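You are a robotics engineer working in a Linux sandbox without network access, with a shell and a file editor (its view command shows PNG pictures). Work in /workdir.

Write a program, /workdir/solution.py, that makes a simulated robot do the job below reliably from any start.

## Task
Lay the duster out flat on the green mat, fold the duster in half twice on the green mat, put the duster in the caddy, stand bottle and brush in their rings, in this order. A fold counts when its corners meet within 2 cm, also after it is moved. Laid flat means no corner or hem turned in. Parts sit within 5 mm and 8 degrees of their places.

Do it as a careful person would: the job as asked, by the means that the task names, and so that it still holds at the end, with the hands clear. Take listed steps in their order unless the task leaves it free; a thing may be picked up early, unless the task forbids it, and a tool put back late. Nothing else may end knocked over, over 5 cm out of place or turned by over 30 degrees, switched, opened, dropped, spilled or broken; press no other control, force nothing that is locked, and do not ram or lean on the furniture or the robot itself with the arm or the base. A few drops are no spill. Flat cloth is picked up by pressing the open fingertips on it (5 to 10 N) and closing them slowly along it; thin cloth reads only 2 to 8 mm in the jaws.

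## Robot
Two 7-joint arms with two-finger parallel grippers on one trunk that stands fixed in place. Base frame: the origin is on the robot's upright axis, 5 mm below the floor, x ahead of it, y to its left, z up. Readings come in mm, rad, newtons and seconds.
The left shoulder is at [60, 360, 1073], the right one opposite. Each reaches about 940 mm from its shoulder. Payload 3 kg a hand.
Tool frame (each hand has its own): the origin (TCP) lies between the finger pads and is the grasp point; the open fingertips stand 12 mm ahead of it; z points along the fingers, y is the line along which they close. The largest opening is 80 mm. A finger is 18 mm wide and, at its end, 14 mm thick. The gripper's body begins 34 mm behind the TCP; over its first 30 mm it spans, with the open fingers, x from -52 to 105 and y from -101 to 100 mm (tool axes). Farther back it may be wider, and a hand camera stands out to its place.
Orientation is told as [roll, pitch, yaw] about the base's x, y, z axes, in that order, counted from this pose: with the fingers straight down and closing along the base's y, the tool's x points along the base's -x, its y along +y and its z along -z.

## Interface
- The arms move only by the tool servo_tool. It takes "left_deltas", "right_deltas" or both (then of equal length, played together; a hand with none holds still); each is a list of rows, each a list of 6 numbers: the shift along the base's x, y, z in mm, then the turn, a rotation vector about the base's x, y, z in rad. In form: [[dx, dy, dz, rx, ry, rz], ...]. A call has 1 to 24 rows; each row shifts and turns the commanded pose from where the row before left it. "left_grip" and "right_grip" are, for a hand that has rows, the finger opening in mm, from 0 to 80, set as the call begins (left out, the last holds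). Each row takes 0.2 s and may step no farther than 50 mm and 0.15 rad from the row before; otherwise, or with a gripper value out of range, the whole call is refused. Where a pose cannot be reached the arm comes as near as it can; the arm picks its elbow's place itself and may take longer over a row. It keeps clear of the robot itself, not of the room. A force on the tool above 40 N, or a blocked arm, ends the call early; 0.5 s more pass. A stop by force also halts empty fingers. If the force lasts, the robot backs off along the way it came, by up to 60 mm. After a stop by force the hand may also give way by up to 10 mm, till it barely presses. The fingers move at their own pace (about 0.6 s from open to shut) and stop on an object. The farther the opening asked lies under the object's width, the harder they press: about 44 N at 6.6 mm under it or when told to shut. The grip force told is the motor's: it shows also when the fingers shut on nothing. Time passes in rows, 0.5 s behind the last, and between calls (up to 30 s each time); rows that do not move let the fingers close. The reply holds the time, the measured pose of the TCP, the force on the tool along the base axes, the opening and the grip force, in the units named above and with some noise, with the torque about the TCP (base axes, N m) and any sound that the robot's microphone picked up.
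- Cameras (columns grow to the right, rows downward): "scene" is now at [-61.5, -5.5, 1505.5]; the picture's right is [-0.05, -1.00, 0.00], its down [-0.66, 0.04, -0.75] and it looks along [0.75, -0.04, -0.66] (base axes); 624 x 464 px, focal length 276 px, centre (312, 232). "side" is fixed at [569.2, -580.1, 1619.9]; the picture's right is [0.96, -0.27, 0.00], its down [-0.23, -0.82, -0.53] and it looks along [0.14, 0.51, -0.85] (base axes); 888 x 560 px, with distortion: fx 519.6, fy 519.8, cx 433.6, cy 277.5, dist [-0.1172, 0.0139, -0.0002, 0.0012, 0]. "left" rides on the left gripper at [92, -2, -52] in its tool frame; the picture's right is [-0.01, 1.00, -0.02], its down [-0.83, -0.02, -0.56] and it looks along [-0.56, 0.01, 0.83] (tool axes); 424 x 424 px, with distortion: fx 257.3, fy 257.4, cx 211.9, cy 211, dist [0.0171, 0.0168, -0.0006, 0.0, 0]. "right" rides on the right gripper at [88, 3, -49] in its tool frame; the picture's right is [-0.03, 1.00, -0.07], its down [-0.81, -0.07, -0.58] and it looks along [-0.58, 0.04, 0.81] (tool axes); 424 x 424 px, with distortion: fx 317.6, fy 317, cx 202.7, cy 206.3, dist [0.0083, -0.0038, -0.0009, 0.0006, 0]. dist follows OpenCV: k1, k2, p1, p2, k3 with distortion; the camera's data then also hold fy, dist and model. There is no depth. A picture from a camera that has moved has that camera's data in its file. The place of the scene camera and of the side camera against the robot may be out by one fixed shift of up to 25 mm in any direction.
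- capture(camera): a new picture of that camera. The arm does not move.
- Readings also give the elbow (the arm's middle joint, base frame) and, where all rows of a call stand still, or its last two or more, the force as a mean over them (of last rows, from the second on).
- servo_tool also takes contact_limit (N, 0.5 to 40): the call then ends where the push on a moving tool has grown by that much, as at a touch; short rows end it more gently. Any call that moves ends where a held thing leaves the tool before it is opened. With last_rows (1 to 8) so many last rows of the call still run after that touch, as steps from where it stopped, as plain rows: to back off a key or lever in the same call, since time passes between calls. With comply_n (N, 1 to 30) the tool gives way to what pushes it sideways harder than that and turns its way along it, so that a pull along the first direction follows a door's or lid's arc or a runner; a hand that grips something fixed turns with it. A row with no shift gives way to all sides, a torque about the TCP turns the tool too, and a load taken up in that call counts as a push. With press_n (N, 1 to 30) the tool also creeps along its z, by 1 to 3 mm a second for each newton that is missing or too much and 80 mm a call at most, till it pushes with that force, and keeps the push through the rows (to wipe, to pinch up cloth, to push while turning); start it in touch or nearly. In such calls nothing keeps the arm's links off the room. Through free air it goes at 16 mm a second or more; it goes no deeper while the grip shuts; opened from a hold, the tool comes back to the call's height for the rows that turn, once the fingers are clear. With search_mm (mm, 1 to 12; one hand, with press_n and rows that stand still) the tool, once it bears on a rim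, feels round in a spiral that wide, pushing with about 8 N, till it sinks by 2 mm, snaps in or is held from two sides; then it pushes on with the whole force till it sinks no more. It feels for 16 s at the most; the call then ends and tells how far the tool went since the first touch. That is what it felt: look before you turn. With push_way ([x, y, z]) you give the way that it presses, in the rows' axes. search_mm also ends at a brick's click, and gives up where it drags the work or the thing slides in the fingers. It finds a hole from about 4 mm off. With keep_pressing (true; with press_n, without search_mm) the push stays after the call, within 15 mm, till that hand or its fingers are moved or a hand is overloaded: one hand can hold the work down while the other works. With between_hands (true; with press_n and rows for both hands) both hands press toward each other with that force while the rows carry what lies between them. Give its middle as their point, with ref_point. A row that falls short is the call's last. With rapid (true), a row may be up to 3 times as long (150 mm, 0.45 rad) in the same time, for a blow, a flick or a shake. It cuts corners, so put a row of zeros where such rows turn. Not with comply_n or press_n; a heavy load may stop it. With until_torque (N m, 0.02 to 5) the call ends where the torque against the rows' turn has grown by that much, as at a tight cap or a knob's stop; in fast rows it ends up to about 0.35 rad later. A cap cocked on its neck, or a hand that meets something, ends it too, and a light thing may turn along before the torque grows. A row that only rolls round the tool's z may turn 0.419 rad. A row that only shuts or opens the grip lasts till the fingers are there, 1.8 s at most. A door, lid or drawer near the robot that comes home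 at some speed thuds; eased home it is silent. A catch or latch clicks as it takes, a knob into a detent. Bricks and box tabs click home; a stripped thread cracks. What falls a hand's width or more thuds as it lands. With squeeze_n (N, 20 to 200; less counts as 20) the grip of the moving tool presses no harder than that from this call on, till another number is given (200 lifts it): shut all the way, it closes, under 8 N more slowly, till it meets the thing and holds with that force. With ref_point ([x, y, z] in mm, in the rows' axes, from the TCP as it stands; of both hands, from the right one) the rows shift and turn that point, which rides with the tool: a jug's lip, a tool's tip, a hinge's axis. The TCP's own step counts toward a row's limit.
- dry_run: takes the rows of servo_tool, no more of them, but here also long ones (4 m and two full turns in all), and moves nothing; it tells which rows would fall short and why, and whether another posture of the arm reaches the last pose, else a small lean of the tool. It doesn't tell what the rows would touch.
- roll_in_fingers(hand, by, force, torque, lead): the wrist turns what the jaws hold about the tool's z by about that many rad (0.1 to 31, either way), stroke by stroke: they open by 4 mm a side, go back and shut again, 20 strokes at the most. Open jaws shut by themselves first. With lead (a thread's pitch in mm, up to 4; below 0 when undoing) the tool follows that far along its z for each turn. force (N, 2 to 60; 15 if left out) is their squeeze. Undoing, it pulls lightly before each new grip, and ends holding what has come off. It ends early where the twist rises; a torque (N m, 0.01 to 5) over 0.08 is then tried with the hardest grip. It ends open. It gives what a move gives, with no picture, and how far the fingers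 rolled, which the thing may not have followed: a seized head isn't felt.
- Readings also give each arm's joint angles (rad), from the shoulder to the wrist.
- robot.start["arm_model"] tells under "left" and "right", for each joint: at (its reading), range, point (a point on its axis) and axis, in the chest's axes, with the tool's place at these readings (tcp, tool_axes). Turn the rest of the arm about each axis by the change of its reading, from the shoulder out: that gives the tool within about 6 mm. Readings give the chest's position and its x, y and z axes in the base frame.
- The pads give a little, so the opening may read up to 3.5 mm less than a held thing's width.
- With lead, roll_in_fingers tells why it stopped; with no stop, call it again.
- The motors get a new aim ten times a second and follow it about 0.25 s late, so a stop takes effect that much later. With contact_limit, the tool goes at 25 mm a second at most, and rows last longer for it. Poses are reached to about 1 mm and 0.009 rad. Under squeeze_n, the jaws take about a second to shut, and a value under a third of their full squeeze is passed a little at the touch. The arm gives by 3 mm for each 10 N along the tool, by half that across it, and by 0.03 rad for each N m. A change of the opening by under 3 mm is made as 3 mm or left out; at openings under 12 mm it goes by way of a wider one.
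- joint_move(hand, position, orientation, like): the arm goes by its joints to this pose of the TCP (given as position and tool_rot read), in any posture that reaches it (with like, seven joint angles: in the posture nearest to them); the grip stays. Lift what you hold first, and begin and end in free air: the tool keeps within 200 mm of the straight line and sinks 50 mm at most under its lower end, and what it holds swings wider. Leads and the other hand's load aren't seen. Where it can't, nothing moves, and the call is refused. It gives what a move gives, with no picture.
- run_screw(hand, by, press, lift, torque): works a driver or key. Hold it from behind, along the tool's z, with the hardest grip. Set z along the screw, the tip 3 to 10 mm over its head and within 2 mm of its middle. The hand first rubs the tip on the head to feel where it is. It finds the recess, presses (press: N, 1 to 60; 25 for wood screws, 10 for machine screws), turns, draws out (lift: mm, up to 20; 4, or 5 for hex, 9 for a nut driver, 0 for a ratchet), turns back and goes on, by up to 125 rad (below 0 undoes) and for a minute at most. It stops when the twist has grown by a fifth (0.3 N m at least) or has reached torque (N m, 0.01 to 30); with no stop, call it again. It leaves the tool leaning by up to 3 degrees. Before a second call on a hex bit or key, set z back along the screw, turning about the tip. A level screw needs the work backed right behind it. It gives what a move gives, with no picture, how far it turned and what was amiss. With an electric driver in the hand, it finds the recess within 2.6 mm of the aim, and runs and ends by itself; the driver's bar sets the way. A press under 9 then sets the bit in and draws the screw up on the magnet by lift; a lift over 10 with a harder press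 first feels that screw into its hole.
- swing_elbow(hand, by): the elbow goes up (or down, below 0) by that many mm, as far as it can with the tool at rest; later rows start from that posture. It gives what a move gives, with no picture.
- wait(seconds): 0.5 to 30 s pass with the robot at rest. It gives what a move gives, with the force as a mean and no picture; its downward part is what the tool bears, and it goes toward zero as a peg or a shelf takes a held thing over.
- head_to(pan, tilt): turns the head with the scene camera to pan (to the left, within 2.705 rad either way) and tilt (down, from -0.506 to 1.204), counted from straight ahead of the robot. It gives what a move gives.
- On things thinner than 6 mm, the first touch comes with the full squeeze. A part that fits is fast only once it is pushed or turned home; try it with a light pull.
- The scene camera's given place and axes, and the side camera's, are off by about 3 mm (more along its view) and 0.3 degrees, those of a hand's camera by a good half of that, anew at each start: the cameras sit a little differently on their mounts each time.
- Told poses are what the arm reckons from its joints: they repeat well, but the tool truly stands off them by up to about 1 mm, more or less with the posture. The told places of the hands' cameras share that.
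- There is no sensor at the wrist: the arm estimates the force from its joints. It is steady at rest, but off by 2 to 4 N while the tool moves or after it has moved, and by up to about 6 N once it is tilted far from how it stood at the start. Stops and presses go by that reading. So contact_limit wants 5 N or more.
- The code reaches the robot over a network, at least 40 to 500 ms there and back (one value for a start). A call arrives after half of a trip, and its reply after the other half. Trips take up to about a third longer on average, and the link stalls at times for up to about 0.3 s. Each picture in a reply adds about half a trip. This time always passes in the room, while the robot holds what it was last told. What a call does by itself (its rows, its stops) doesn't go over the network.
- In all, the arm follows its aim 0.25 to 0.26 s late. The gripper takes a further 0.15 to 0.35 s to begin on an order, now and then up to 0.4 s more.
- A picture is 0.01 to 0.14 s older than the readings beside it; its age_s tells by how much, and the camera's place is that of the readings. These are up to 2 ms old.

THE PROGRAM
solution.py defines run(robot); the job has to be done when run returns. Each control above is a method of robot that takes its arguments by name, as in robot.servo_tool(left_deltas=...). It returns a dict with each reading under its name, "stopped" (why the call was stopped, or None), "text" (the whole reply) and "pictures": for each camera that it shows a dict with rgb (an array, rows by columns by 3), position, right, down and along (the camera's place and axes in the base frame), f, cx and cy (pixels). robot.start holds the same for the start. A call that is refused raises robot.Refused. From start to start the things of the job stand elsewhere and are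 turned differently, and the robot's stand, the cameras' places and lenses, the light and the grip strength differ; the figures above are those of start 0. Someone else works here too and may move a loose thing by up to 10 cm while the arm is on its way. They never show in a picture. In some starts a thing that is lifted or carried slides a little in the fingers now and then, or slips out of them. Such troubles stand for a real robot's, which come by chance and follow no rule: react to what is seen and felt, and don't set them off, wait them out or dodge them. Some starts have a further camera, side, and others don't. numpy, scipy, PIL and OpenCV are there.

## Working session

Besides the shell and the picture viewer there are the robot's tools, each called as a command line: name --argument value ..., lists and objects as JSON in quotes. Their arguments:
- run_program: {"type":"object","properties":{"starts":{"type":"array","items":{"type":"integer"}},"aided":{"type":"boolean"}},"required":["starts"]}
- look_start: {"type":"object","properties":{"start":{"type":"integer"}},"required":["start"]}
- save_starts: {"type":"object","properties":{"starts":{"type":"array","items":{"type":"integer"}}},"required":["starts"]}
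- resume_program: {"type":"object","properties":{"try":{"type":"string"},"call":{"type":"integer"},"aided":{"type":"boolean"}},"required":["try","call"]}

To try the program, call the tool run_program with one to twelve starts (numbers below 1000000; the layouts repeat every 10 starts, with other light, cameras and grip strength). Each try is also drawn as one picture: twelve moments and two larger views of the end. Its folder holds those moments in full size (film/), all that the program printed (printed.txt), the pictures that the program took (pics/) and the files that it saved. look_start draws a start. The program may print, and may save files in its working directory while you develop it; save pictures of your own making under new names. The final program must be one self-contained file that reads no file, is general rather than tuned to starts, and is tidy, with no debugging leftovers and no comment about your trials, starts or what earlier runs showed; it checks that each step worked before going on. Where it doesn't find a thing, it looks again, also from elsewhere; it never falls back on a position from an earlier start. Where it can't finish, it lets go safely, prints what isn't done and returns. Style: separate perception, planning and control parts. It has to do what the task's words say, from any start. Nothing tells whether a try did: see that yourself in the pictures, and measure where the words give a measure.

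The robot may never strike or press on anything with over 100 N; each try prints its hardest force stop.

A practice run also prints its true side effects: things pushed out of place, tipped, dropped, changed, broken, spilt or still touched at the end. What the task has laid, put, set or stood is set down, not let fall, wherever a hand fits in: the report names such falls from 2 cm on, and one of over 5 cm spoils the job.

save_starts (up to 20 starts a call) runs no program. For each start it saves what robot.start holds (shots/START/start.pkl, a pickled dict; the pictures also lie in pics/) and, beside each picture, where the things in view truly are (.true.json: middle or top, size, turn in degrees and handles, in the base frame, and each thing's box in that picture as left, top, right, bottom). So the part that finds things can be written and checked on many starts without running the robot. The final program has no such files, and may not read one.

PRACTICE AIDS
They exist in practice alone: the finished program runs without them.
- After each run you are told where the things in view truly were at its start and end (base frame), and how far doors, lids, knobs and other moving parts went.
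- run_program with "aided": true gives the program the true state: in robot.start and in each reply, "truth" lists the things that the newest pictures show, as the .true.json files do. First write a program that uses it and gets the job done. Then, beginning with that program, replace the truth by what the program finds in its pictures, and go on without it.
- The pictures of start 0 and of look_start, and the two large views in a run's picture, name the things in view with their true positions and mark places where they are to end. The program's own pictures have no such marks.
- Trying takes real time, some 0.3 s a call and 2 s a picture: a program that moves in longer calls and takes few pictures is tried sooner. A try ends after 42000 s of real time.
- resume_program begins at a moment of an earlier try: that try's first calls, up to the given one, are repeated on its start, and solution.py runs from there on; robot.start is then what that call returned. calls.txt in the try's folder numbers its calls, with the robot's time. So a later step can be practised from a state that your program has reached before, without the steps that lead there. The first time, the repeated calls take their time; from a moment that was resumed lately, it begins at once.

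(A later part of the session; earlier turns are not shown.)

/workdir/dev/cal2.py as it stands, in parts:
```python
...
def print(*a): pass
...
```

```bash
cd /workdir && sed -n 1,72p src/p1_geometry.py; sed -n 1,75p src/p3_planning.py; sed -n 394,440p src/p3_planning.py; cat src/p4_control.py
```

```text
"""Spread a duster on the mat, fold it twice, stow it in the caddy and stand bottle and brush in their rings.

Lengths are in mm and angles in rad. Once the table has been surveyed, everything is reckoned in the work
frame: origin in the middle of the mat, x away from the table's near edge, y to the left, z up.
"""
from collections import namedtuple
from contextlib import suppress
from functools import partial
from itertools import cycle, product

import cv2
import numpy as np
from scipy.ndimage import map_coordinates
from scipy.optimize import least_squares
from scipy.spatial.distance import cdist
from scipy.spatial.transform import Rotation

HANDS = ("left", "right")
SIDE = {"left": 1.0, "right": -1.0}
AHEAD, LEFT, UP = np.eye(3)
FINGERS_DOWN = np.diag([-1.0, 1.0, -1.0])
FINGERTIP = 12.0
WIDE_OPEN = 80.0

USUAL_TABLE_HEIGHT = 750.0
DUSTER_SIDE = 319.0
LAYER = 4.0
DROOP = 5.0
CADDY_HALF = np.array([144.5, 105.0])
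CADDY_TAPER = 2.5
CADDY_RIM = 35.0
CADDY_FLOOR = 4.0
BAY_OFFSET = 40.0
RING_HEIGHT = 40.0
RING_OFFSET = np.array([103.0, 50.0])

Pose = namedtuple("Pose", "point axes")
Place = namedtuple("Place", "centre yaw")
Ring = namedtuple("Ring", "centre radius")
Caddy = namedtuple("Caddy", "centre yaw bay rings")
Table = namedtuple("Table", "edge mat_half")
Box = namedtuple("Box", "centre yaw half rounding top")
Tip = namedtuple("Tip", "point inward angle")
Plan = namedtuple("Plan", "hand poses postures score")
Pair = namedtuple("Pair", "plans score")
Rescue = namedtuple("Rescue", "plan height score")
Stance = namedtuple("Stance", "foot head axis")
# A round part: its profile as (height, radius), the spans of height that have its colour (the top first) or are
# finely streaked, the height of its head, the other heights at which it can be gripped, and how the hand may roll.
Part = namedtuple("Part", "name colour profile coloured streaked head grips rolls")

BOTTLE = Part("bottle", "blue",
              ((0, 0), (0, 24.5), (98, 24.5), (108, 20), (116, 11), (119, 11), (120, 12.3), (142, 13.5), (142, 0)),
              ((120, 142), (27, 47)), (), 132.0, (82.0, 58.0, 34.0), (0.0,))
BRUSH = Part("brush", "wood",
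             ((0, 0), (0, 20), (30, 21), (46, 21), (54, 11), (68, 11), (78, 16.5), (89, 16), (95, 9), (96, 0)),
             ((30, 95),), ((1, 29),), 82.0, (38.0, 14.0), (0.0, -0.3, 0.3))
PARTS = (BOTTLE, BRUSH)


class Failure(Exception):
    """The job cannot be finished."""


class Setback(Failure):
    """A step did not go as planned, and may be tried again."""


# ----------------------------------------------------------------------------------------------------------------
# Geometry
# ----------------------------------------------------------------------------------------------------------------

# ----------------------------------------------------------------------------------------------------------------
# Planning
# ----------------------------------------------------------------------------------------------------------------

TIP_INSET = 13.0
PLUCK_INSET = 62.0
TUG_REACH = 900.0
SPLAY = 0.2
SCOOP_DIP = 0.72
SCOOP_REACH = 10.4
SCOOP_POSES = 4
PART_LIFT = 58.0
PART_OPENING = 64.0
PART_STANDOFF = 2.0
FALLEN_PLAY = 20.0
COMPASS = np.arange(16) * np.pi / 8
SKEWS = np.linspace(-0.8, 0.8, 9)

# Paths as (x, z) or (x, z, dip of the jaws), x counted from the table's edge, the far hem or the bay's middle.
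FIRST_ARC = ((-292, 52, 0.85), (-258, 98, 1.1), (-195, 132, 1.3), (-122, 114, 1.35), (-42, 58, 1.55), (-22, 28, 1.9))
SECOND_ARC = ((-286, 55, 0.85), (-250, 100, 1.2), (-190, 130, 1.5), (-121, 122, 1.6), (-44, 75, 1.7), (-22, 42, 1.9))
HOIST = ((15, 90, 0.72), (65, 165, 0.8), (110, 215, 0.97), (110, 255, 0.97))
LAY = ((83, 255, 0.97), (83, 200, 0.97), (52, 182, 0.9), (13, 152, 0.9), (-23, 112, 0.9), (-49, 72, 1.05),
       (-65, 43, 1.3))

# Cloth of one, two and four layers, with its half sizes, and how it is taken: it overhangs the table, the jaws come
# in at the height under, read at least thickness when shut, follow the path and open to release.
Ply = namedtuple("Ply", "height half overhang under thickness path release")
SHEET = Ply(LAYER, DUSTER_SIDE / np.array([2, 2]), 26.0, -4.0, 1.0, FIRST_ARC, 30.0)
STRIP = Ply(2 * LAYER, DUSTER_SIDE / np.array([4, 2]), 33.0, 2.0, 4.0, SECOND_ARC, 40.0)
STACK = Ply(4 * LAYER, DUSTER_SIDE / np.array([4, 4]), 38.0, 10.0, 7.0, LAY, 40.0)

PALM = np.vstack([
    box_points([-22, 0, 22], np.linspace(-101, 101, 11), [-36]),
    box_points([-32, 32], np.linspace(-101, 101, 5), [-70, -95]),
    box_points([-52], [-30, 0, 30], [-50, -90]),
    box_points([75, 106], [-18, 18], [-34, -68]),
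    [at(radius * towards(angle), height) for angle in np.arange(12) * np.pi / 6
     for height, radius in ((-110, 46), (-160, 50), (-210, 56), (-280, 56))],
])


def finger_shapes(opening):
    """A cloud of points around each finger, in the tool's frame."""
    pad = opening / 2
    finger = np.vstack([box_points([-11, 0, 11], [pad - 2, pad + 8, pad + 17], [-12, 13]),
                        box_points([-12, 12], [pad + 5, pad + 50], [-45])])
    return [finger, finger * (1, -1, 1)]


def held_at(pose, shape):
    return pose.point + shape @ pose.axes.T


def backed_off(pose):
    """The pose from which the hand's camera looks at what the fingers are to take."""
    return shifted(pose, pose.axes @ (-10.0, 0.0, -90.0))


def withdrawn(pose):
    return shifted(pose, 10 * UP - 60 * pose.axes[:, 2])


def carried_over(pose, start, goal):
    """The pose that stands to the goal place as the given one does to the start."""
    axes = turn(UP, goal.yaw - start.yaw)
    return Pose(at(goal.centre) + axes @ (pose.point - at(start.centre)), axes @ pose.axes)


def shifted_plan(plan, shift):
    return plan._replace(poses=[shifted(pose, shift) for pose in plan.poses])


def gap(points, box):
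    beside = length((np.abs(spin(points[:, :2] - box.centre, -box.yaw)) - box.half).clip(0)) - box.rounding
    def haul(self, corners, goals):
        """Both hands draw the single layer by its two near corners."""
        return self.stroke_pair({hand: np.linspace(corner, goal, 4) + (48, -32 * SIDE[hand])
                                 for hand, corner, goal in zip(HANDS, corners, goals)}, np.zeros(4))

    def scoop(self, y, ply, skew, flip, onward=()):
        """Down before the table's edge, in under the overhanging hem at that y, up to the grip and onward."""
        way_in = (65, 110), (60, ply.under), (0, ply.under), (0, 38)
        path = [(SCOOP_REACH - back, z, SCOOP_DIP) for back, z in way_in]
        return [Pose(np.array([self.edge + x, y, z]), level_jaws(0.0, dip, skew, flip))
                for x, z, dip in (*path, *onward)]

    def folds(self, y, far_hem, ply):
        """Options that scoop up the hem at that y and take it over to that spot of the far hem.

        Jaws that end higher or less steep let go earlier, as the hem then falls farther.
        """
        options = []
        for lift, steepest, skew, flip in product((0, 9, 18), (1.9, 1.7, 1.5, 1.3), SKEWS, (1, -1)):
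            if lift or steepest > 1.4:
                early = 0.35 * lift + 21 * (1.9 - steepest)
                arc = [*ply.path[:-2], *np.add(ply.path[-2:], (-early, lift, 0))]
                poses = [Pose(at(far_hem + (x, 0), z), level_jaws(0.0, min(dip, steepest), skew, flip))
                         for x, z, dip in arc]
                options.append((3.5 * skew ** 2 - 0.8 * steepest + 0.03 * lift, self.scoop(y, ply, skew, flip) + poses))
        return options

    def fold_sheet(self, grips, far):
        """Both hands take the hem at their y over to the far hem, which they first draw to x = far or nearer."""
        def lay_out(x):
            options = {hand: self.folds(y, np.array([x, y]), SHEET) for hand, y in grips.items()}
            plans, score = self.choose_pair(options, SHEET.release)
            return Pair(plans, score - 0.04 * (far - x))

        return best_plan(lay_out, far - np.array([0, 10, 25, 40]), 2.3)

    def stow(self, hand, y, bay):
        """Scoops the stack up by its loose corners, carries it hanging and lays it along a diagonal of the bay."""
        options = []
        for lift, skew, flip, yaw in product((0, 7, 14), SKEWS, (1, -1), (bay.yaw - np.pi / 4, bay.yaw + np.pi / 4)):
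            poses = self.scoop(y, STACK, skew, flip, HOIST)
            poses += [Pose(at(bay.centre + x * towards(yaw), z), level_jaws(yaw, dip, skew, flip))
                      for x, z, dip in STACK.path]
            options.append((1.5 * skew ** 2 + 0.08 * lift, poses[:-1] + [raised(poses[-1], lift)]))
        return self.choose(hand, options, STACK.release)

    def seats(self, hand, part, ring):
# ----------------------------------------------------------------------------------------------------------------
# Control
# ----------------------------------------------------------------------------------------------------------------

DOWN = [0, 0, -1]


class Rig:
    """The robot, spoken to in the work frame."""

    def __init__(self, robot, frame):
        self.robot, self.reading = robot, robot.start
        self.whites, self.cameras = {}, {}
        self.frame, self.aims = frame, {}
        self.resync(HANDS)

    def use_frame(self, frame):
        self.frame = frame
        self.resync(HANDS)

    def arms(self):
        start = self.robot.start
        return {hand: Arm(start["arm_model"][hand], start["chest position"], self.frame) for hand in HANDS}

    def pose(self, hand):
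        axes = Rotation.from_euler("xyz", self.reading[f"{hand}_tool_rot"]).as_matrix() @ FINGERS_DOWN
        return Pose(self.frame.from_base(self.reading[f"{hand}_position"]), self.frame.axes.T @ axes)

    def angles(self, hand):
        return np.array(self.reading[f"{hand}_joint angles"], float)

    def opening(self, hand):
        return self.reading[f"{hand}_gripper_width"]

    def holds(self, hand):
        return self.opening(hand) > 1 and self.reading[f"{hand}_finger_force"] > 5

    def resync(self, hands):
        self.aims.update({hand: self.pose(hand) for hand in hands})

    def look(self, camera):
        picture = self.robot.capture(camera=camera)["pictures"][camera]
        fingers = [held_at(self.pose(camera), finger)
                   for finger in finger_shapes(self.opening(camera))] if camera in HANDS else ()
        white = self.whites[camera] if camera in self.whites else table_white(picture["rgb"])
        return View(picture, self.frame, white, fingers)

    def camera(self, hand):
        """The hand camera's pose in the tool's frame, and its focal length."""
        if hand not in self.cameras:
            view, tool = self.look(hand), self.pose(hand)
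            self.cameras[hand] = Pose((view.eye - tool.point) @ tool.axes, tool.axes.T @ view.axes), view.picture["f"]
        return self.cameras[hand]

    def order(self, control, **arguments):
        try:
            self.reading = control(**arguments)
        except self.robot.Refused as refusal:
            raise Setback(f"the robot refused a move ({refusal})") from refusal

    def servo(self, rows, grip, **options):
        for hand in rows:
            options[f"{hand}_deltas"] = rows[hand]
            if grip is not None:
                options[f"{hand}_grip"] = float(grip)
        self.order(self.robot.servo_tool, **options)
        return self.reading["stopped"]

    def glide(self, paths, step=40.0, swing=0.14, grip=None, **options):
        """Leads the hands together through their poses. Returns why they were stopped, or None."""
        rows = {hand: [] for hand in paths}
        for goals in zip(*paths.values()):
            changes = np.array([np.r_[goal.point - self.aims[hand].point,
                                      Rotation.from_matrix(goal.axes @ self.aims[hand].axes.T).as_rotvec()]
                                for hand, goal in zip(paths, goals)])
            count = 1 + int(max(length(changes[:, :3]).max() / step, length(changes[:, 3:]).max() / swing))
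            for hand, goal, change in zip(paths, goals, changes):
                rows[hand] += [(change.reshape(2, 3) @ self.frame.axes.T / count).ravel().tolist()] * count
                self.aims[hand] = goal
        for first in range(0, max(map(len, rows.values())), 24):
            if self.servo({hand: rows[hand][first:first + 24] for hand in paths}, grip, **options):
                self.resync(paths)
                return self.reading["stopped"]
        self.resync([hand for hand in paths if length(self.pose(hand).point - self.aims[hand].point) > 2.5])
        return None

    def arrived(self, hand, goal, tolerance=8.0):
        pose = self.pose(hand)
        twist = Rotation.from_matrix(pose.axes @ goal.axes.T).magnitude()
        return length(pose.point - goal.point) < tolerance and twist < 0.1

    def move(self, paths, **options):
        """Glides, and makes sure that the hands got there."""
        stopped = self.glide(paths, **options)
        if stopped:
            raise Setback(f"a move was cut short ({stopped})")
        if not all(self.arrived(hand, poses[-1], 14.0) for hand, poses in paths.items()):
            raise Setback("a hand fell short of its place")

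    def pause(self, hands, rows, grip=None, **options):
        self.servo({hand: [[0.0] * 6] * rows for hand in hands}, grip, **options)
        if options or self.reading["stopped"]:
            self.resync(hands)

    def rise(self, hands, height, **options):
        self.glide({hand: [raised(self.aims[hand], height)] for hand in hands}, **options)

    def take_posture(self, hand, pose, posture):
        orientation = Rotation.from_matrix(self.frame.axes @ pose.axes @ FINGERS_DOWN).as_euler("xyz")
        self.order(self.robot.joint_move, hand=hand, position=self.frame.to_base(pose.point).tolist(),
                   orientation=orientation.tolist(), like=posture.tolist())
        self.resync([hand])

    def turn_head(self, pan, tilt):
        self.order(self.robot.head_to, pan=pan, tilt=tilt)

    def press_down(self, poses, above, force):
        """Lowers the hands on to what lies at most that far above the poses, and presses on it."""
        self.move({hand: [raised(pose, above)] for hand, pose in poses.items()}, step=25)
        for _ in range(3):
            self.glide({hand: [pose] for hand, pose in poses.items()}, step=2.5, contact_limit=5)
            if all(self.arrived(hand, pose, 0.65 * above) for hand, pose in poses.items()):
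                break
            log("early touch", above, [self.pose(hand).point - pose.point for hand, pose in poses.items()])  #D
        for _ in range(5):
            heights = {hand: self.pose(hand).point[2] for hand in poses}
            self.pause(poses, 3, press_n=force, push_way=DOWN)
            if all(heights[hand] - self.pose(hand).point[2] < 6 for hand in poses):
                log("pressed", above, [round(self.pose(hand).point[2] - pose.point[2], 1) for hand, pose in poses.items()])  #D
                return
        raise Setback("the fingers found nothing to press on")

    def lower(self, hand, goal):
        """Lowers what the hand holds until it bears on something. Returns how far that is above the goal."""
        self.glide({hand: [raised(goal, -4)]}, step=3, contact_limit=9)
        return self.pose(hand).point[2] - goal.point[2]

    def insert(self, hand, goal):
        """Lowers what the hand holds into a hole, feeling for it from its rim. Returns whether it went in."""
        if self.lower(hand, goal) > 22 and self.holds(hand):
            self.pause([hand], 2, press_n=8, push_way=DOWN, search_mm=7)
            log("searched", self.pose(hand).point - goal.point, self.reading["text"][-300:])  #D
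            self.lower(hand, raised(self.pose(hand), goal.point[2] - self.pose(hand).point[2]))
        return self.pose(hand).point[2] - goal.point[2] < 22
```

```bash
cd /workdir && ls runs | tail -40; ls runs/063_start226 runs/063_start226/film; sed -n 178,196p runs/063_start226/calls.txt | cut -c1-200; cat dev/tail.py dev/x1.py dev/x10.py; cat dev/dec.py
```

```text
057_start185
057_start186
057_start187
057_start188
057_start189
058_start188
059_start210
059_start211
059_start212
059_start213
059_start214
059_start215
059_start216
059_start217
059_start218
059_start219
060_start185
061_start186
062_start188
062_start190
062_start191
062_start192
062_start193
062_start194
062_start195
062_start196
062_start197
062_start199
063_start220
063_start221
063_start222
063_start223
063_start224
063_start225
063_start226
063_start227
063_start228
063_start229
064_start226
065_start226
runs/063_start226:
calls.txt
film
film.png
pics
printed.txt
solution.py

runs/063_start226/film:
00_0s.png
01_33s.png
02_50s.png
03_86s.png
04_132s.png
05_189s.png
06_239s.png
07_334s.png
08_468s.png
09_545s.png
10_583s.png
11_651s.png
178 395.1 s servo_tool
179 397.8 s servo_tool
180 399.3 s servo_tool
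181 401.1 s servo_tool
182 405.3 s servo_tool
183 409.3 s servo_tool
184 409.4 s capture
185 414.9 s servo_tool
186 415.0 s capture
187 418.6 s servo_tool
188 420.1 s servo_tool
189 421.9 s servo_tool
190 425.8 s servo_tool
191 430.2 s servo_tool
192 430.3 s capture
193 431.4 s servo_tool
194 431.5 s capture
195 433.6 s servo_tool
196 434.9 s servo_tool


# ---- debug tail
import time, pickle, traceback, builtins
np.set_printoptions(precision=1, suppress=True, linewidth=220, legacy="1.25")
_LOG = open("log.txt", "w"); _G = dict(n=0, truth={}, t0=time.time(), t=0, job=None, views=[])
def log(*a): builtins.print(f"[{time.time()-_G['t0']:4.0f}/{_G['t']:5.1f}]", *[round(x, 2) if isinstance(x, float) else x for x in a], file=_LOG, flush=True)
def own():
    d = _G["truth"].get("duster")
    return _G["job"].rig.frame.from_base(np.array(d["own_corners"])) if d else None
def tell(tag):
    C = own()
    if C is None: return
    d = _G["truth"]["duster"]; near = [f"{i}{j}:{length(C[i] - C[j]):.0f}/{length((C[i] - C[j])[:2]):.0f}" for i in range(4) for j in range(i + 1, 4) if length(C[i] - C[j]) < 90]
    if len(near) == 6:
        a = heading(C.mean(0) - _G["job"].rig.frame.from_base(d["centre"])) - np.pi / 4; D = (C - C[1]) @ turn(UP, a)
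        near.append("STK " + "".join(str(D[i].round().astype(int).tolist()) for i in (0, 3, 2)).replace(" ", "") + f" {cdist(C, C).max():.0f}/{cdist(C[:, :2], C[:, :2]).max():.0f}")
    log("  TRUE", tag, C.round().astype(int).tolist(), "open", d["lies_open"], "top", round(d["top_z"] - _G["job"].rig.frame.origin[2]), *near)
def show(charts, borders, tag="v"):
    for chart in charts:
        im = np.uint8((chart.rgb / chart.view.white * 200).clip(0, 255))[..., ::-1].copy(); im[~chart.seen] //= 2
        for b in borders:
            q = np.int32((b - chart.corner) / chart.cell); im[q[::3, 0], q[::3, 1]] = (255, 255, 0)
        im = im[::-1, ::-1].copy(); C = own()
        for i, q in enumerate(C if C is not None else []):
            r, c = np.array(im.shape[:2]) - 1 - np.int32((chart.drawn(q[:2], q[2]) - chart.corner) / chart.cell)
            cv2.circle(im, (int(c), int(r)), 3, (255, 0, 0), 1); cv2.putText(im, str(i), (int(c) + 5, int(r)), 0, 0.5, (255, 0, 0))
        _G["n"] += 1; cv2.imwrite(f"{tag}{_G['n']:02d}.png", im)
    if tag == "v": tell(f"v{_G['n']}")
def true_part(part):
    t = _G["truth"].get({"bottle": "shelf cleaner bottle", "brush": "round shelf brush"}[part.name])
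    return _G["job"].rig.frame.from_base(t["centre"]) if t else np.full(3, np.nan)
def true_tilt(part): return _G["truth"].get({"bottle": "shelf cleaner bottle", "brush": "round shelf brush"}[part.name], {}).get("tilt")
def true_ring(near):
    t = _G["truth"].get("caddy"); F = _G["job"].rig.frame
    if not t: return np.full(2, np.nan)
    return min((F.from_base(t["centre"])[:2] + spin(RING_OFFSET * (1, k), np.radians(t["yaw"] + 90) - F.yaw) for k in (1, -1)), key=lambda c: length(c - near))
def true_bay():
    T = _G["truth"]
    return spin(np.subtract(T["duster"]["centre"], T["caddy_top"]["top"])[:2], -np.radians(T["caddy_top"]["yaw"] + 90)) if "caddy_top" in T else None
_REC = {}
def rec(key, **kw):
    rig = _G["job"].rig; d = _G["truth"].get("duster")
    _REC[key] = dict(kw, C=own(), centre=d and rig.frame.from_base(d["centre"]), pose={h: tuple(rig.pose(h)) for h in HANDS}, w={h: rig.opening(h) for h in HANDS}, call=_G.get("calls"), view=len(_G["views"]), edge=_G["job"].table.edge)
def peek(job, hands):
    if PEEK:
        for h in hands: job.rig.look(h)
        tell("peek")
def variant(*v):
    x = v[_G["rng"].integers(len(v))]; log("VARIANT", x); return x
PEEK = False
def hook_tip(job, tip): return tip
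def hook_task(job, left): return False
def hook_offset(): return 0
def save_state(job, tag):
    r = job.rig; s = r.robot.start
    _REC["state_" + tag] = dict(call=_G["calls"], arm_model=s["arm_model"], frame=(r.frame.origin, r.frame.yaw), table=tuple(job.table), whites=r.whites, caddy=(*job.caddy[:3], [tuple(x) for x in job.caddy.rings]), spots={p.name: v for p, v in job.spots.items()}, resting=set(job.resting))
    log("STATE", tag, _G["calls"])
class _Spy:
    def __init__(self, robot): self._r = robot; self.start = self._note(robot.start); self.Refused = robot.Refused
    def _note(self, r):
        _G["t"] = r.get("time_s", _G["t"]); tr = r.get("truth") or []
        for t in tr.get("things", tr) if isinstance(tr, dict) else tr: _G["truth"][t["name"] + ("_top" if "top" in t else "")] = t
        if _G["job"] and own() is not None: _REC["last"] = dict(C=own(), centre=_G["job"].rig.frame.from_base(_G["truth"]["duster"]["centre"]))
        return r
    def __getattr__(self, name):
        def call(**kw):
            r = self._note(getattr(self._r, name)(**kw)); _G["calls"] = _G.get("calls", 0) + 1
            if r.get("stopped") and ("contact_limit" not in kw or "40" in r["stopped"]): log("  STOP", name, r["stopped"][:150])
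            return r
        return call
_init, _look, _run = Job.__init__, Rig.look, run
def _spy_init(self, robot): _G["job"] = self; _init(self, robot)
def _spy_look(self, camera):
    v = _look(self, camera); _G["views"].append(dict(camera=camera, picture=v.picture, white=v.white, free=v.free, truth=dict(_G["truth"]), frame=(self.frame.origin, self.frame.yaw), n=_G["n"], t=_G["t"])); return v
Job.__init__, Rig.look = _spy_init, _spy_look
def setup(robot): pass
def run(robot):
    _G["rng"] = np.random.default_rng(int(sum(1000 * p["f"] + p["cx"] for p in robot.start["pictures"].values())))
    setup(robot)
    try: _run(_Spy(robot))
    except Exception: log(traceback.format_exc())
    log("END calls", _G.get("calls")); pickle.dump(_REC, open("rec.pkl", "wb")); pickle.dump(dict(views=_G["views"], table=_G["job"].table and tuple(_G["job"].table)), open("views.pkl", "wb"))
PEEK = False
def peek(job, hands): tell("peek")
def hook_tip(job, tip):
    C = own(); log("tip error", tip.point - C[2, :2], tip.inward, tip.angle)
    return tip
def hook_task(job, left): return left == 2
import sys; sys.path.insert(0,'/workdir/dev')
from rs import *
R=list(recs([a for a in sys.argv[1:] if a[0]!='-'])); P=(lambda *a:None) if '-q' in sys.argv else print
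def loc(q,h,n):
    p,A=q['pose'][h]; d=(q['C'][n]-p); nn=A[:,1]*np.sign(A[0,1]); w=np.cross([0,1,0],nn); return np.array([-d@w, abs(d[1])])
def stat(T): print('mean',I(np.mean(T,0))); print('sd',np.std(T,0))
T=[]
for s,r in R:
    if 'fold1' not in r: continue
    for k,(h,n,f) in enumerate((('right',0,1),('left',3,2))):
        M,E,F=(r[x] for x in ('miss1','release1','fold1')); p=E['pose'][h][0]
        row=[*loc(E,h,n),M['seen'][h][0]-M['C'][f,0],*M['misses'][k],*np.diff([q['C'][f,0] for q in (M,E,F)]),F['C'][n,0]-p[0],*(F['C'][n]-F['C'][f])]; T.append(row)
        P(s,J(E,h),'held',I(row[:2]),'err',I(row[2]),'miss',I(row[3:5]),'drag',I(row[5:7]),'t-x',I(row[7]),'gap',I(row[8:]))
stat(T); T=[]
for s,r in R:
    if 'fold2' not in r: continue
    h='right'; S0,M,E,F=(r[x] for x in ('scoop2','miss2','release2','fold2')); p=E['pose'][h][0]; far=lambda q:q['C'][[0,1],:2].mean(0)
    row=[*(loc(S0,h,3)+loc(S0,h,2))/2,*(M['seen']['left']-far(M)),*M['misses'][0],*np.diff([far(q)[0] for q in (M,E,F)]),*(F['C'][[2,3]].mean(0)-p)[:2],*stk(F)[[0,3,2],:2].ravel()]; T.append(row)
    P(s,J(E,h)[2:],'held',I(row[:2]),'err',I(row[2:4]),'miss',I(row[4:6]),'drag',I(row[6:8]),'t-x',I(row[8:10]),'|',S(F))
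stat(T); T=[]
for s,r in R:
    if 'bay' not in r: continue
    d=lambda a,b:(stk(r[a])-stk(r[b]))[[0,3,2],:2].ravel(); T.append([*d('bay','fold2'),*stk(r['bay'])[[0,3,2],:2].ravel()])
    P(s,'edge',I(d('edge4','fold2')),'stow',I(d('bay','edge4')),'| bay',S(r['bay']),'off',I(r['bay']['off']),f"{r['bay']['yaw']:+.2f}")
stat(T)
```

```bash
cd /workdir && ls runs/064_start226 runs/065_start226 runs/065_start226/pics; cat runs/065_start226/solution.py | head -60; cat runs/065_start226/printed.txt | head -40; cat dev/ev.py; cat tmp/opt.py; cat dev/rs.py
```

```text
runs/064_start226:
calls.txt
film
film.png
pics
printed.txt
solution.py

runs/065_start226:
calls.txt
film
film.png
pics
printed.txt
solution.py

runs/065_start226/pics:
229_left.json
229_left.png
230_right.json
230_right.png
232_left.json
232_left.png
233_right.json
233_right.png
235_left.json
235_left.png
237_left.json
237_left.png
239_left.json
239_left.png
240_right.json
240_right.png
def run(robot):
    print(robot.start["right_position"], robot.start["right_gripper_width"])
    def tell(tag):
        r = robot.capture(camera="left")
        print(tag, [t["own_corners"] for t in r["truth"] if t["name"] == "duster"])
    tell("laid"); robot.capture(camera="right")
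    robot.servo_tool(right_deltas=[[0.0]*6]*2, right_grip=40); tell("open"); robot.capture(camera="right")
    for k in range(3):
        robot.servo_tool(right_deltas=[[0,0,11.7,0,0,0]]*2); tell("up")
    robot.capture(camera="right")
[752.5, -152.5, 773.2] 4.9
laid [[[776.0, -105.0, 782.0], [761.0, -99.0, 743.0], [762.0, -100.0, 736.0], [761.0, -96.0, 780.0]]]
open [[[793.0, -105.0, 760.0], [761.0, -99.0, 741.0], [762.0, -100.0, 735.0], [776.0, -95.0, 757.0]]]
up [[[789.0, -104.0, 778.0], [761.0, -99.0, 744.0], [762.0, -100.0, 735.0], [770.0, -92.0, 773.0]]]
up [[[793.0, -106.0, 801.0], [761.0, -99.0, 744.0], [762.0, -100.0, 736.0], [774.0, -92.0, 792.0]]]
up [[[795.0, -106.0, 830.0], [761.0, -99.0, 744.0], [762.0, -100.0, 736.0], [777.0, -90.0, 818.0]]]
import numpy as np
from scipy.spatial.distance import cdist
def ev(s,mid,C,top,cad,yaw,b,r):
    C=np.array(C,float).reshape(4,3); a=np.radians(yaw+90); R=np.array([[np.cos(a),-np.sin(a)],[np.sin(a),np.cos(a)]])
    o=[np.linalg.norm(np.array(p[:2])-cad[:2]-R@(103,k*50)) for p,k in ((b,1),(r,-1))]
    print(s,'gap level %.1f  3D %.1f'%(cdist(C[:,:2],C[:,:2]).max(),cdist(C,C).max()),'3D pairs 01,23,03,12',[round(float(np.linalg.norm(C[i]-C[j]))) for i,j in ((0,1),(2,3),(0,3),(1,2))],'duster off %.1f'%np.linalg.norm(np.subtract(mid,top)),'bottle %.1f brush %.1f'%tuple(o),'z',b[2]-cad[2],r[2]-cad[2])
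import sys; sys.path.insert(0,'/workdir/dev')
from rs import *
from scipy.optimize import minimize
# laps: sheet y, right x, left x, strip x, strip y
L={'057':(-6,-.5,-.5,7.5,3.6),'062':(-6.5,3,-.5,11.5,7.5)}
E=np.array([[-1,0,.5,0,-.5,0],[0,1,0,0,0,0],[0,0,0,.6,0,-.4],[0,0,1,0,1,0],[0,0,0,1,0,1]],float); E=np.c_[E,E]
T=[];M=[]
for run,l in L.items():
    U=[np.r_[stk(r['fold2'])[[0,3,2],:2].ravel(),stk(r.get('unpatted',r['bay']))[[0,3,2],:2].ravel()]-np.array(l)@E for s,r in recs([run]) if 'bay' in r]
    M+=[r['miss2']['misses'][0] for s,r in recs([run]) if 'bay' in r]
    print(run,np.mean(U,0)); T+=U
T=np.array(T); M=np.array(M); print(T.std(0))
print('resid gain',np.polyfit(M[:,0],T[:,[2,4,8,10]].mean(1),1),np.polyfit(M[:,1],T[:,[3,5,9,11]].mean(1),1))
rng=np.random.default_rng(0); Z=rng.multivariate_normal(T.mean(0),np.cov(T.T)*1.1,20000); H=rng.normal(18.4,1.7,20000)
def gaps(l):
    X=(Z+l@E).reshape(-1,2,3,2); X=np.concatenate([X,np.zeros((len(X),2,1,2))],2)
    return np.linalg.norm(X[:,:,:,None]-X[:,:,None],axis=-1).max((2,3)),np.hypot(np.linalg.norm(X[:,1,2],axis=-1),H)
def cost(l):
    g,d=gaps(l); s=lambda x:1/(1+np.exp(-(x-20)*2)); return .6*s(g[:,0]).mean()+s(g[:,1]).mean()+.15*s(d).mean()
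r=minimize(cost,L['062']); 
for l in (r.x,L['057'],(-6.5,3,-.5,10,4.5),L['062']): g,d=gaps(np.array(l)); print(np.round(l,1),((g>20).mean(0)*100),(d>20).mean())
import sys,glob,pickle,numpy as np
from scipy.spatial.distance import cdist
np.set_printoptions(precision=1,suppress=True,linewidth=200,legacy='1.25')
def I(v): return ','.join(f'{x:+.0f}' for x in np.ravel(v))
def stk(r):
    C=r['C']; d=C.mean(0)-r['centre']; a=np.arctan2(d[1],d[0])-np.pi/4; c,s=np.cos(a),np.sin(a)
    return (C-C[1])@np.array([[c,-s,0],[s,c,0],[0,0,1]])
def S(r):
    D=stk(r); return ' '.join(I(D[i,:2]) for i in (0,3,2))+f" ={cdist(D[:,:2],D[:,:2]).max():.0f}/{cdist(D,D).max():.0f}"
def J(r,h):
    p,A=r['pose'][h]; n=A[:,1]*np.sign(A[0,1]); return f"{h[0]} z{p[2]:.0f} d{np.arctan2(np.hypot(*n[:2]),n[2]):.1f} s{np.arcsin(np.cross([0,0,1],n)@A[:,2]/np.hypot(*n[:2])):+.1f}"
def norm(R):
    if 'flat' in R:
        C=R['flat']['C'][:,:2]; o=[int((C@d).argmax()) for d in ((-1,-1),(1,-1),(1,1),(-1,1))]
        for r in R.values():
            if r.get('C') is not None: r['C']=r['C'][o]
    return R
def recs(names):
    for n in names:
        for d in sorted(glob.glob(f'/workdir/runs/{n}_*')):
            try: yield d.split('start')[-1],norm(pickle.load(open(d+'/rec.pkl','rb')))
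            except FileNotFoundError: print(d,'no rec')
if __name__=='__main__':
    R=list(recs([a for a in sys.argv[1:] if a[0]!='-'])); Q='-q' in sys.argv; P=(lambda *a:None) if Q else print
    print('fold1'); T=[]
    for s,r in R:
        if 'fold1' not in r: print(s,'-'); continue
        o=[]; row=[]
        for k,(h,n,f) in enumerate((('right',0,1),('left',3,2))):
            p=r['release1']['pose'][h][0]; C=r['fold1']['C']; row+=[*(C[n]-C[f])]
            o.append(f"{J(r['release1'],h)} hem{r['miss1']['hems'][k]:.0f} miss {I(r['miss1']['misses'][k])} l{r['release1']['C'][n,2]-p[2]:.0f} t-x {C[n,0]-p[0]:.0f} gap {I(C[n]-C[f])}")
        P(s,' | '.join(o)); T.append(row)
    print('mean',np.mean(T,0),'sd',np.std(T,0)); print('fold2'); T=[]
    for s,r in R:
        if 'fold2' not in r: print(s,'-'); continue
        h=r['release2']['hands'][0]; p=r['release2']['pose'][h][0]; C=r['fold2']['C']; T.append(stk(r['fold2'])[[0,3,2],:2].ravel())
        P(s,J(r['release2'],h),f"w{r['scoop2']['w'][h]} err{I(r['edge2']['err'][0])} yaw{r['edge2']['yaw']:+.2f} miss",I(r['miss2']['misses'][0]),'held',I(r['release2']['C'][3]-p),I(r['release2']['C'][2]-p),'t-x',I((C[3]-p)[:2]),'|',S(r['fold2']))
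    print('mean',np.mean(T,0),'sd',np.std(T,0)); print('stow'); T=[]; U=[]
    for s,r in R:
        if 'bay' not in r: print(s,'-'); continue
        h=r['release4']['hands'][0]; T.append(stk(r['bay'])[[0,3,2],:2].ravel()); U.append(T[-1]-stk(r['fold2'])[[0,3,2],:2].ravel())
        P(s,J(r['release4'],h),f"w{r['scoop4']['w'][h]} edge",S(r['edge4']),'| bay',S(r['bay']),'off',I(r['bay']['off']),f"{r['bay']['yaw']:+.2f}")
    print('mean',np.mean(T,0),'sd',np.std(T,0)); print('change',np.mean(U,0),'sd',np.std(U,0))
```

```bash
cd /workdir && cat > solution.py <<'E'
def run(robot):
    print(robot.start["right_position"], robot.start["right_tool_rot"], robot.start["right_gripper_width"])
    def tell(tag):
        r = robot.capture(camera="left")
        print(tag, [t["own_corners"] for t in r["truth"] if t["name"] == "duster"])
    tell("laid")
    r=robot.servo_tool(right_deltas=[[0.0]*6]*3, right_grip=80); print(r["right_ft_force"]); tell("open")
    robot.servo_tool(right_deltas=[[5,0,5,0,0,0]]*3); tell("out")
    for k in range(2):
        robot.servo_tool(right_deltas=[[0,0,11.7,0,0,0]]*2); tell("up")
E
```

```text
(no output)
```

resume_program --try "063_start226" --call 187 --aided true

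```text
start 226: the program ran to its end; ended at 425 s after 9 calls; force stops 0; side effects: none; picture: runs/066_start226/film.png
truly, at the start (base frame, mm): duster middle [766.0, -407.0, 751.0], its own corners [[746.0, -419.0, 734.0], [843.0, -494.0, 734.0], [769.0, -278.0, 735.0], [605.0, -402.0, 736.0]], 34% lying open; green mat top [775.0, -153.0, 731.0], turned -90.0 degrees; caddy top [710.0, 172.0, 735.0], turned -90.0 degrees; caddy middle [750.0, 172.0, 751.0], turned -90.0 degrees; shelf cleaner bottle middle [845.0, 347.0, 802.0], turned -115.0 degrees; round shelf brush middle [703.0, 339.0, 779.0], turned -67.0 degrees
truly, at the end (base frame, mm): duster middle [698.0, -169.0, 744.0], its own corners [[793.0, -105.0, 734.0], [760.0, -98.0, 740.0], [762.0, -100.0, 734.0], [777.0, -95.0, 755.0]], 26% lying open; green mat top [775.0, -153.0, 731.0], turned -90.0 degrees; caddy top [710.0, 172.0, 735.0], turned -90.0 degrees; caddy middle [750.0, 172.0, 751.0], turned -90.0 degrees; shelf cleaner bottle middle [845.0, 347.0, 802.0], turned -115.0 degrees; round shelf brush middle [703.0, 339.0, 779.0], turned -67.0 degrees
[752.5, -152.5, 773.2] [0.332, 0.188, 1.636] 4.9
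laid [[[776.0, -105.0, 782.0], [761.0, -99.0, 743.0], [762.0, -100.0, 736.0], [761.0, -96.0, 780.0]]]
[0.0, -1.9, -2.6]
open [[[795.0, -106.0, 739.0], [760.0, -98.0, 740.0], [762.0, -100.0, 734.0], [777.0, -94.0, 755.0]]]
out [[[795.0, -106.0, 739.0], [760.0, -98.0, 740.0], [762.0, -100.0, 734.0], [777.0, -94.0, 755.0]]]
up [[[793.0, -105.0, 734.0], [760.0, -98.0, 740.0], [762.0, -100.0, 734.0], [777.0, -95.0, 755.0]]]
up [[[793.0, -105.0, 734.0], [760.0, -98.0, 740.0], [762.0, -100.0, 734.0], [777.0, -95.0, 755.0]]]
```

```bash
cd /workdir && python dev/rs.py 062 057 | sed -n '/fold2/,/stow/p'; python - <<'E'
from PIL import Image
import glob
fs=['runs/065_start226/pics/229_left.png','runs/065_start226/pics/230_right.png','runs/065_start226/pics/232_left.png']
ims=[Image.open(f).resize((600,600)) for f in fs]
W=Image.new('RGB',(1800,600))
for i,m in enumerate(ims): W.paste(m,(600*i,0))
W.save('tmp/a.png')
E
ls runs/063_start226/pics | grep png | tr '\n' ' '
```

```text
fold2
188 r z42 d1.9 s-0.2 w5.3 err-3 yaw-0.00 miss -6,-6 held +16,+59,+2 +12,+59,+7 t-x +25,+61 | +7,+7 +7,+9 +2,+10 =12/21
190 r z41 d1.9 s-0.2 w5.1 err+2 yaw+0.01 miss -10,-1 held +16,+55,-3 +13,+45,+16 t-x +22,+58 | +15,-1 +2,+7 +4,+2 =16/20
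191 r z42 d1.7 s-0.2 w5.3 err+1 yaw-0.03 miss -5,-14 held +15,+57,-4 -16,+57,+11 t-x +25,+57 | +11,+7 +8,+10 +8,+8 =13/21
192 r z43 d1.9 s-0.2 w5.1 err-0 yaw-0.04 miss -7,-14 held +15,+58,-3 +11,+51,+4 t-x +22,+60 | +6,+2 +7,+13 +5,+3 =14/19
193 r z42 d1.9 s-0.2 w5.0 err+2 yaw-0.02 miss -1,-6 held +14,+55,-12 -12,+56,+13 t-x +20,+56 | +10,+2 +9,+9 +11,+7 =13/22
194 r z41 d1.9 s-0.2 w4.8 err-4 yaw-0.01 miss -2,-4 held +13,+60,-3 +6,+50,+11 t-x +21,+63 | +8,+7 +8,+16 +9,+7 =18/22
195 r z42 d1.9 s-0.2 w6.1 err-1 yaw-0.02 miss -6,-4 held +16,+56,-1 +15,+52,+6 t-x +25,+58 | +6,+6 +8,+11 +6,+9 =14/21
196 r z42 d1.9 s-0.2 w5.4 err-2 yaw+0.01 miss -12,-2 held +21,+56,+4 -7,+50,+23 t-x +34,+61 | +7,+7 +15,+13 +12,+9 =20/23
197 r z43 d1.9 s-0.2 w4.8 err-3 yaw-0.01 miss -12,-6 held +21,+55,+2 -17,+50,+23 t-x +34,+60 | +12,+8 +13,+13 +10,+10 =18/22
199 r z41 d1.9 s-0.2 w5.2 err-1 yaw-0.02 miss -1,+4 held +12,+57,-9 -14,+52,+14 t-x +18,+59 | +5,+6 +5,+9 +2,+7 =10/20
180 r z40 d1.9 s-0.2 w5.3 err+1 yaw-0.02 miss -2,-4 held +14,+57,-11 -12,+52,+12 t-x +19,+59 | +9,+6 +4,+6 +3,+2 =11/18
181 r z42 d1.7 s-0.2 w5.3 err-1 yaw-0.02 miss -2,-4 held +16,+57,+0 -14,+53,+14 t-x +29,+58 | +6,+4 +5,+5 +1,+4 =7/20
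182 r z42 d1.9 s-0.2 w5.2 err-3 yaw-0.03 miss -9,-12 held +13,+57,+1 -5,+52,+18 t-x +25,+59 | +4,+0 +3,+9 +1,+6 =10/19
183 r z42 d1.9 s-0.2 w4.8 err-3 yaw-0.01 miss -5,+6 held +18,+56,+4 +10,+58,+15 t-x +31,+60 | +7,-7 +14,+6 +2,+10 =18/20
184 r z41 d1.9 s-0.2 w5.2 err-3 yaw-0.00 miss -12,+2 held +21,+54,+6 +9,+59,+19 t-x +35,+59 | +7,-2 +8,+5 +6,+7 =10/20
185 r z43 d1.9 s-0.2 w13.6 err-2 yaw-0.00 miss -8,+4 held +20,+52,+3 +10,+51,+15 t-x +33,+54 | +10,-2 +11,+1 +4,-0 =11/20
186 r z44 d1.9 s-0.2 w5.1 err-1 yaw-0.01 miss -8,-12 held +21,+53,+6 +13,+56,+15 t-x +39,+55 | +8,-1 +18,+5 +13,+5 =18/23
187 r z42 d1.9 s-0.2 w13.9 err+1 yaw+0.01 miss -12,+2 held +18,+51,+7 +10,+52,+18 t-x +31,+51 | +9,-1 +8,-6 +3,-0 =9/19
188 -
189 r z43 d1.9 s-0.2 w5.2 err-2 yaw-0.02 miss -2,-4 held +20,+60,-11 +3,+64,+6 t-x +24,+60 | +0,-1 +7,+7 -1,+9 =11/19
mean [7.7 2.5 8.4 7.7 5.3 6. ] sd [3.1 4.2 4.1 4.7 4.1 3.3]
stow
000_left.png 000_right.png 000_scene.png 000_side.png 005_scene.png 006_right.png 008_right.png 012_right.png 025_scene.png 026_left.png 029_left.png 033_scene.png 035_right.png 038_right.png 053_right.png 064_right.png 076_right.png 086_right.png 095_right.png 104_right.png 114_right.png 126_right.png 136_right.png 147_right.png 156_right.png 168_right.png 170_right.png 181_right.png 191_right.png 192_left.png 199_right.png 202_left.png 205_right.png 214_right.png 222_left.png 224_left.png 231_right.png 233_right.png 243_right.png 251_right.png 255_scene.png 257_left.png 259_scene.png 266_scene.png 272_left.png 275_scene.png 277_left.png 279_left.png 281_left.png 283_left.png 285_left.png 287_left.png 298_scene.png 300_left.png 302_left.png 304_left.png 306_left.png 309_scene.png 311_left.png 313_left.png 315_left.png 317_left.png 320_left.png 322_left.png 332_scene.png 334_left.png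 336_left.png 338_left.png 340_left.png 
```

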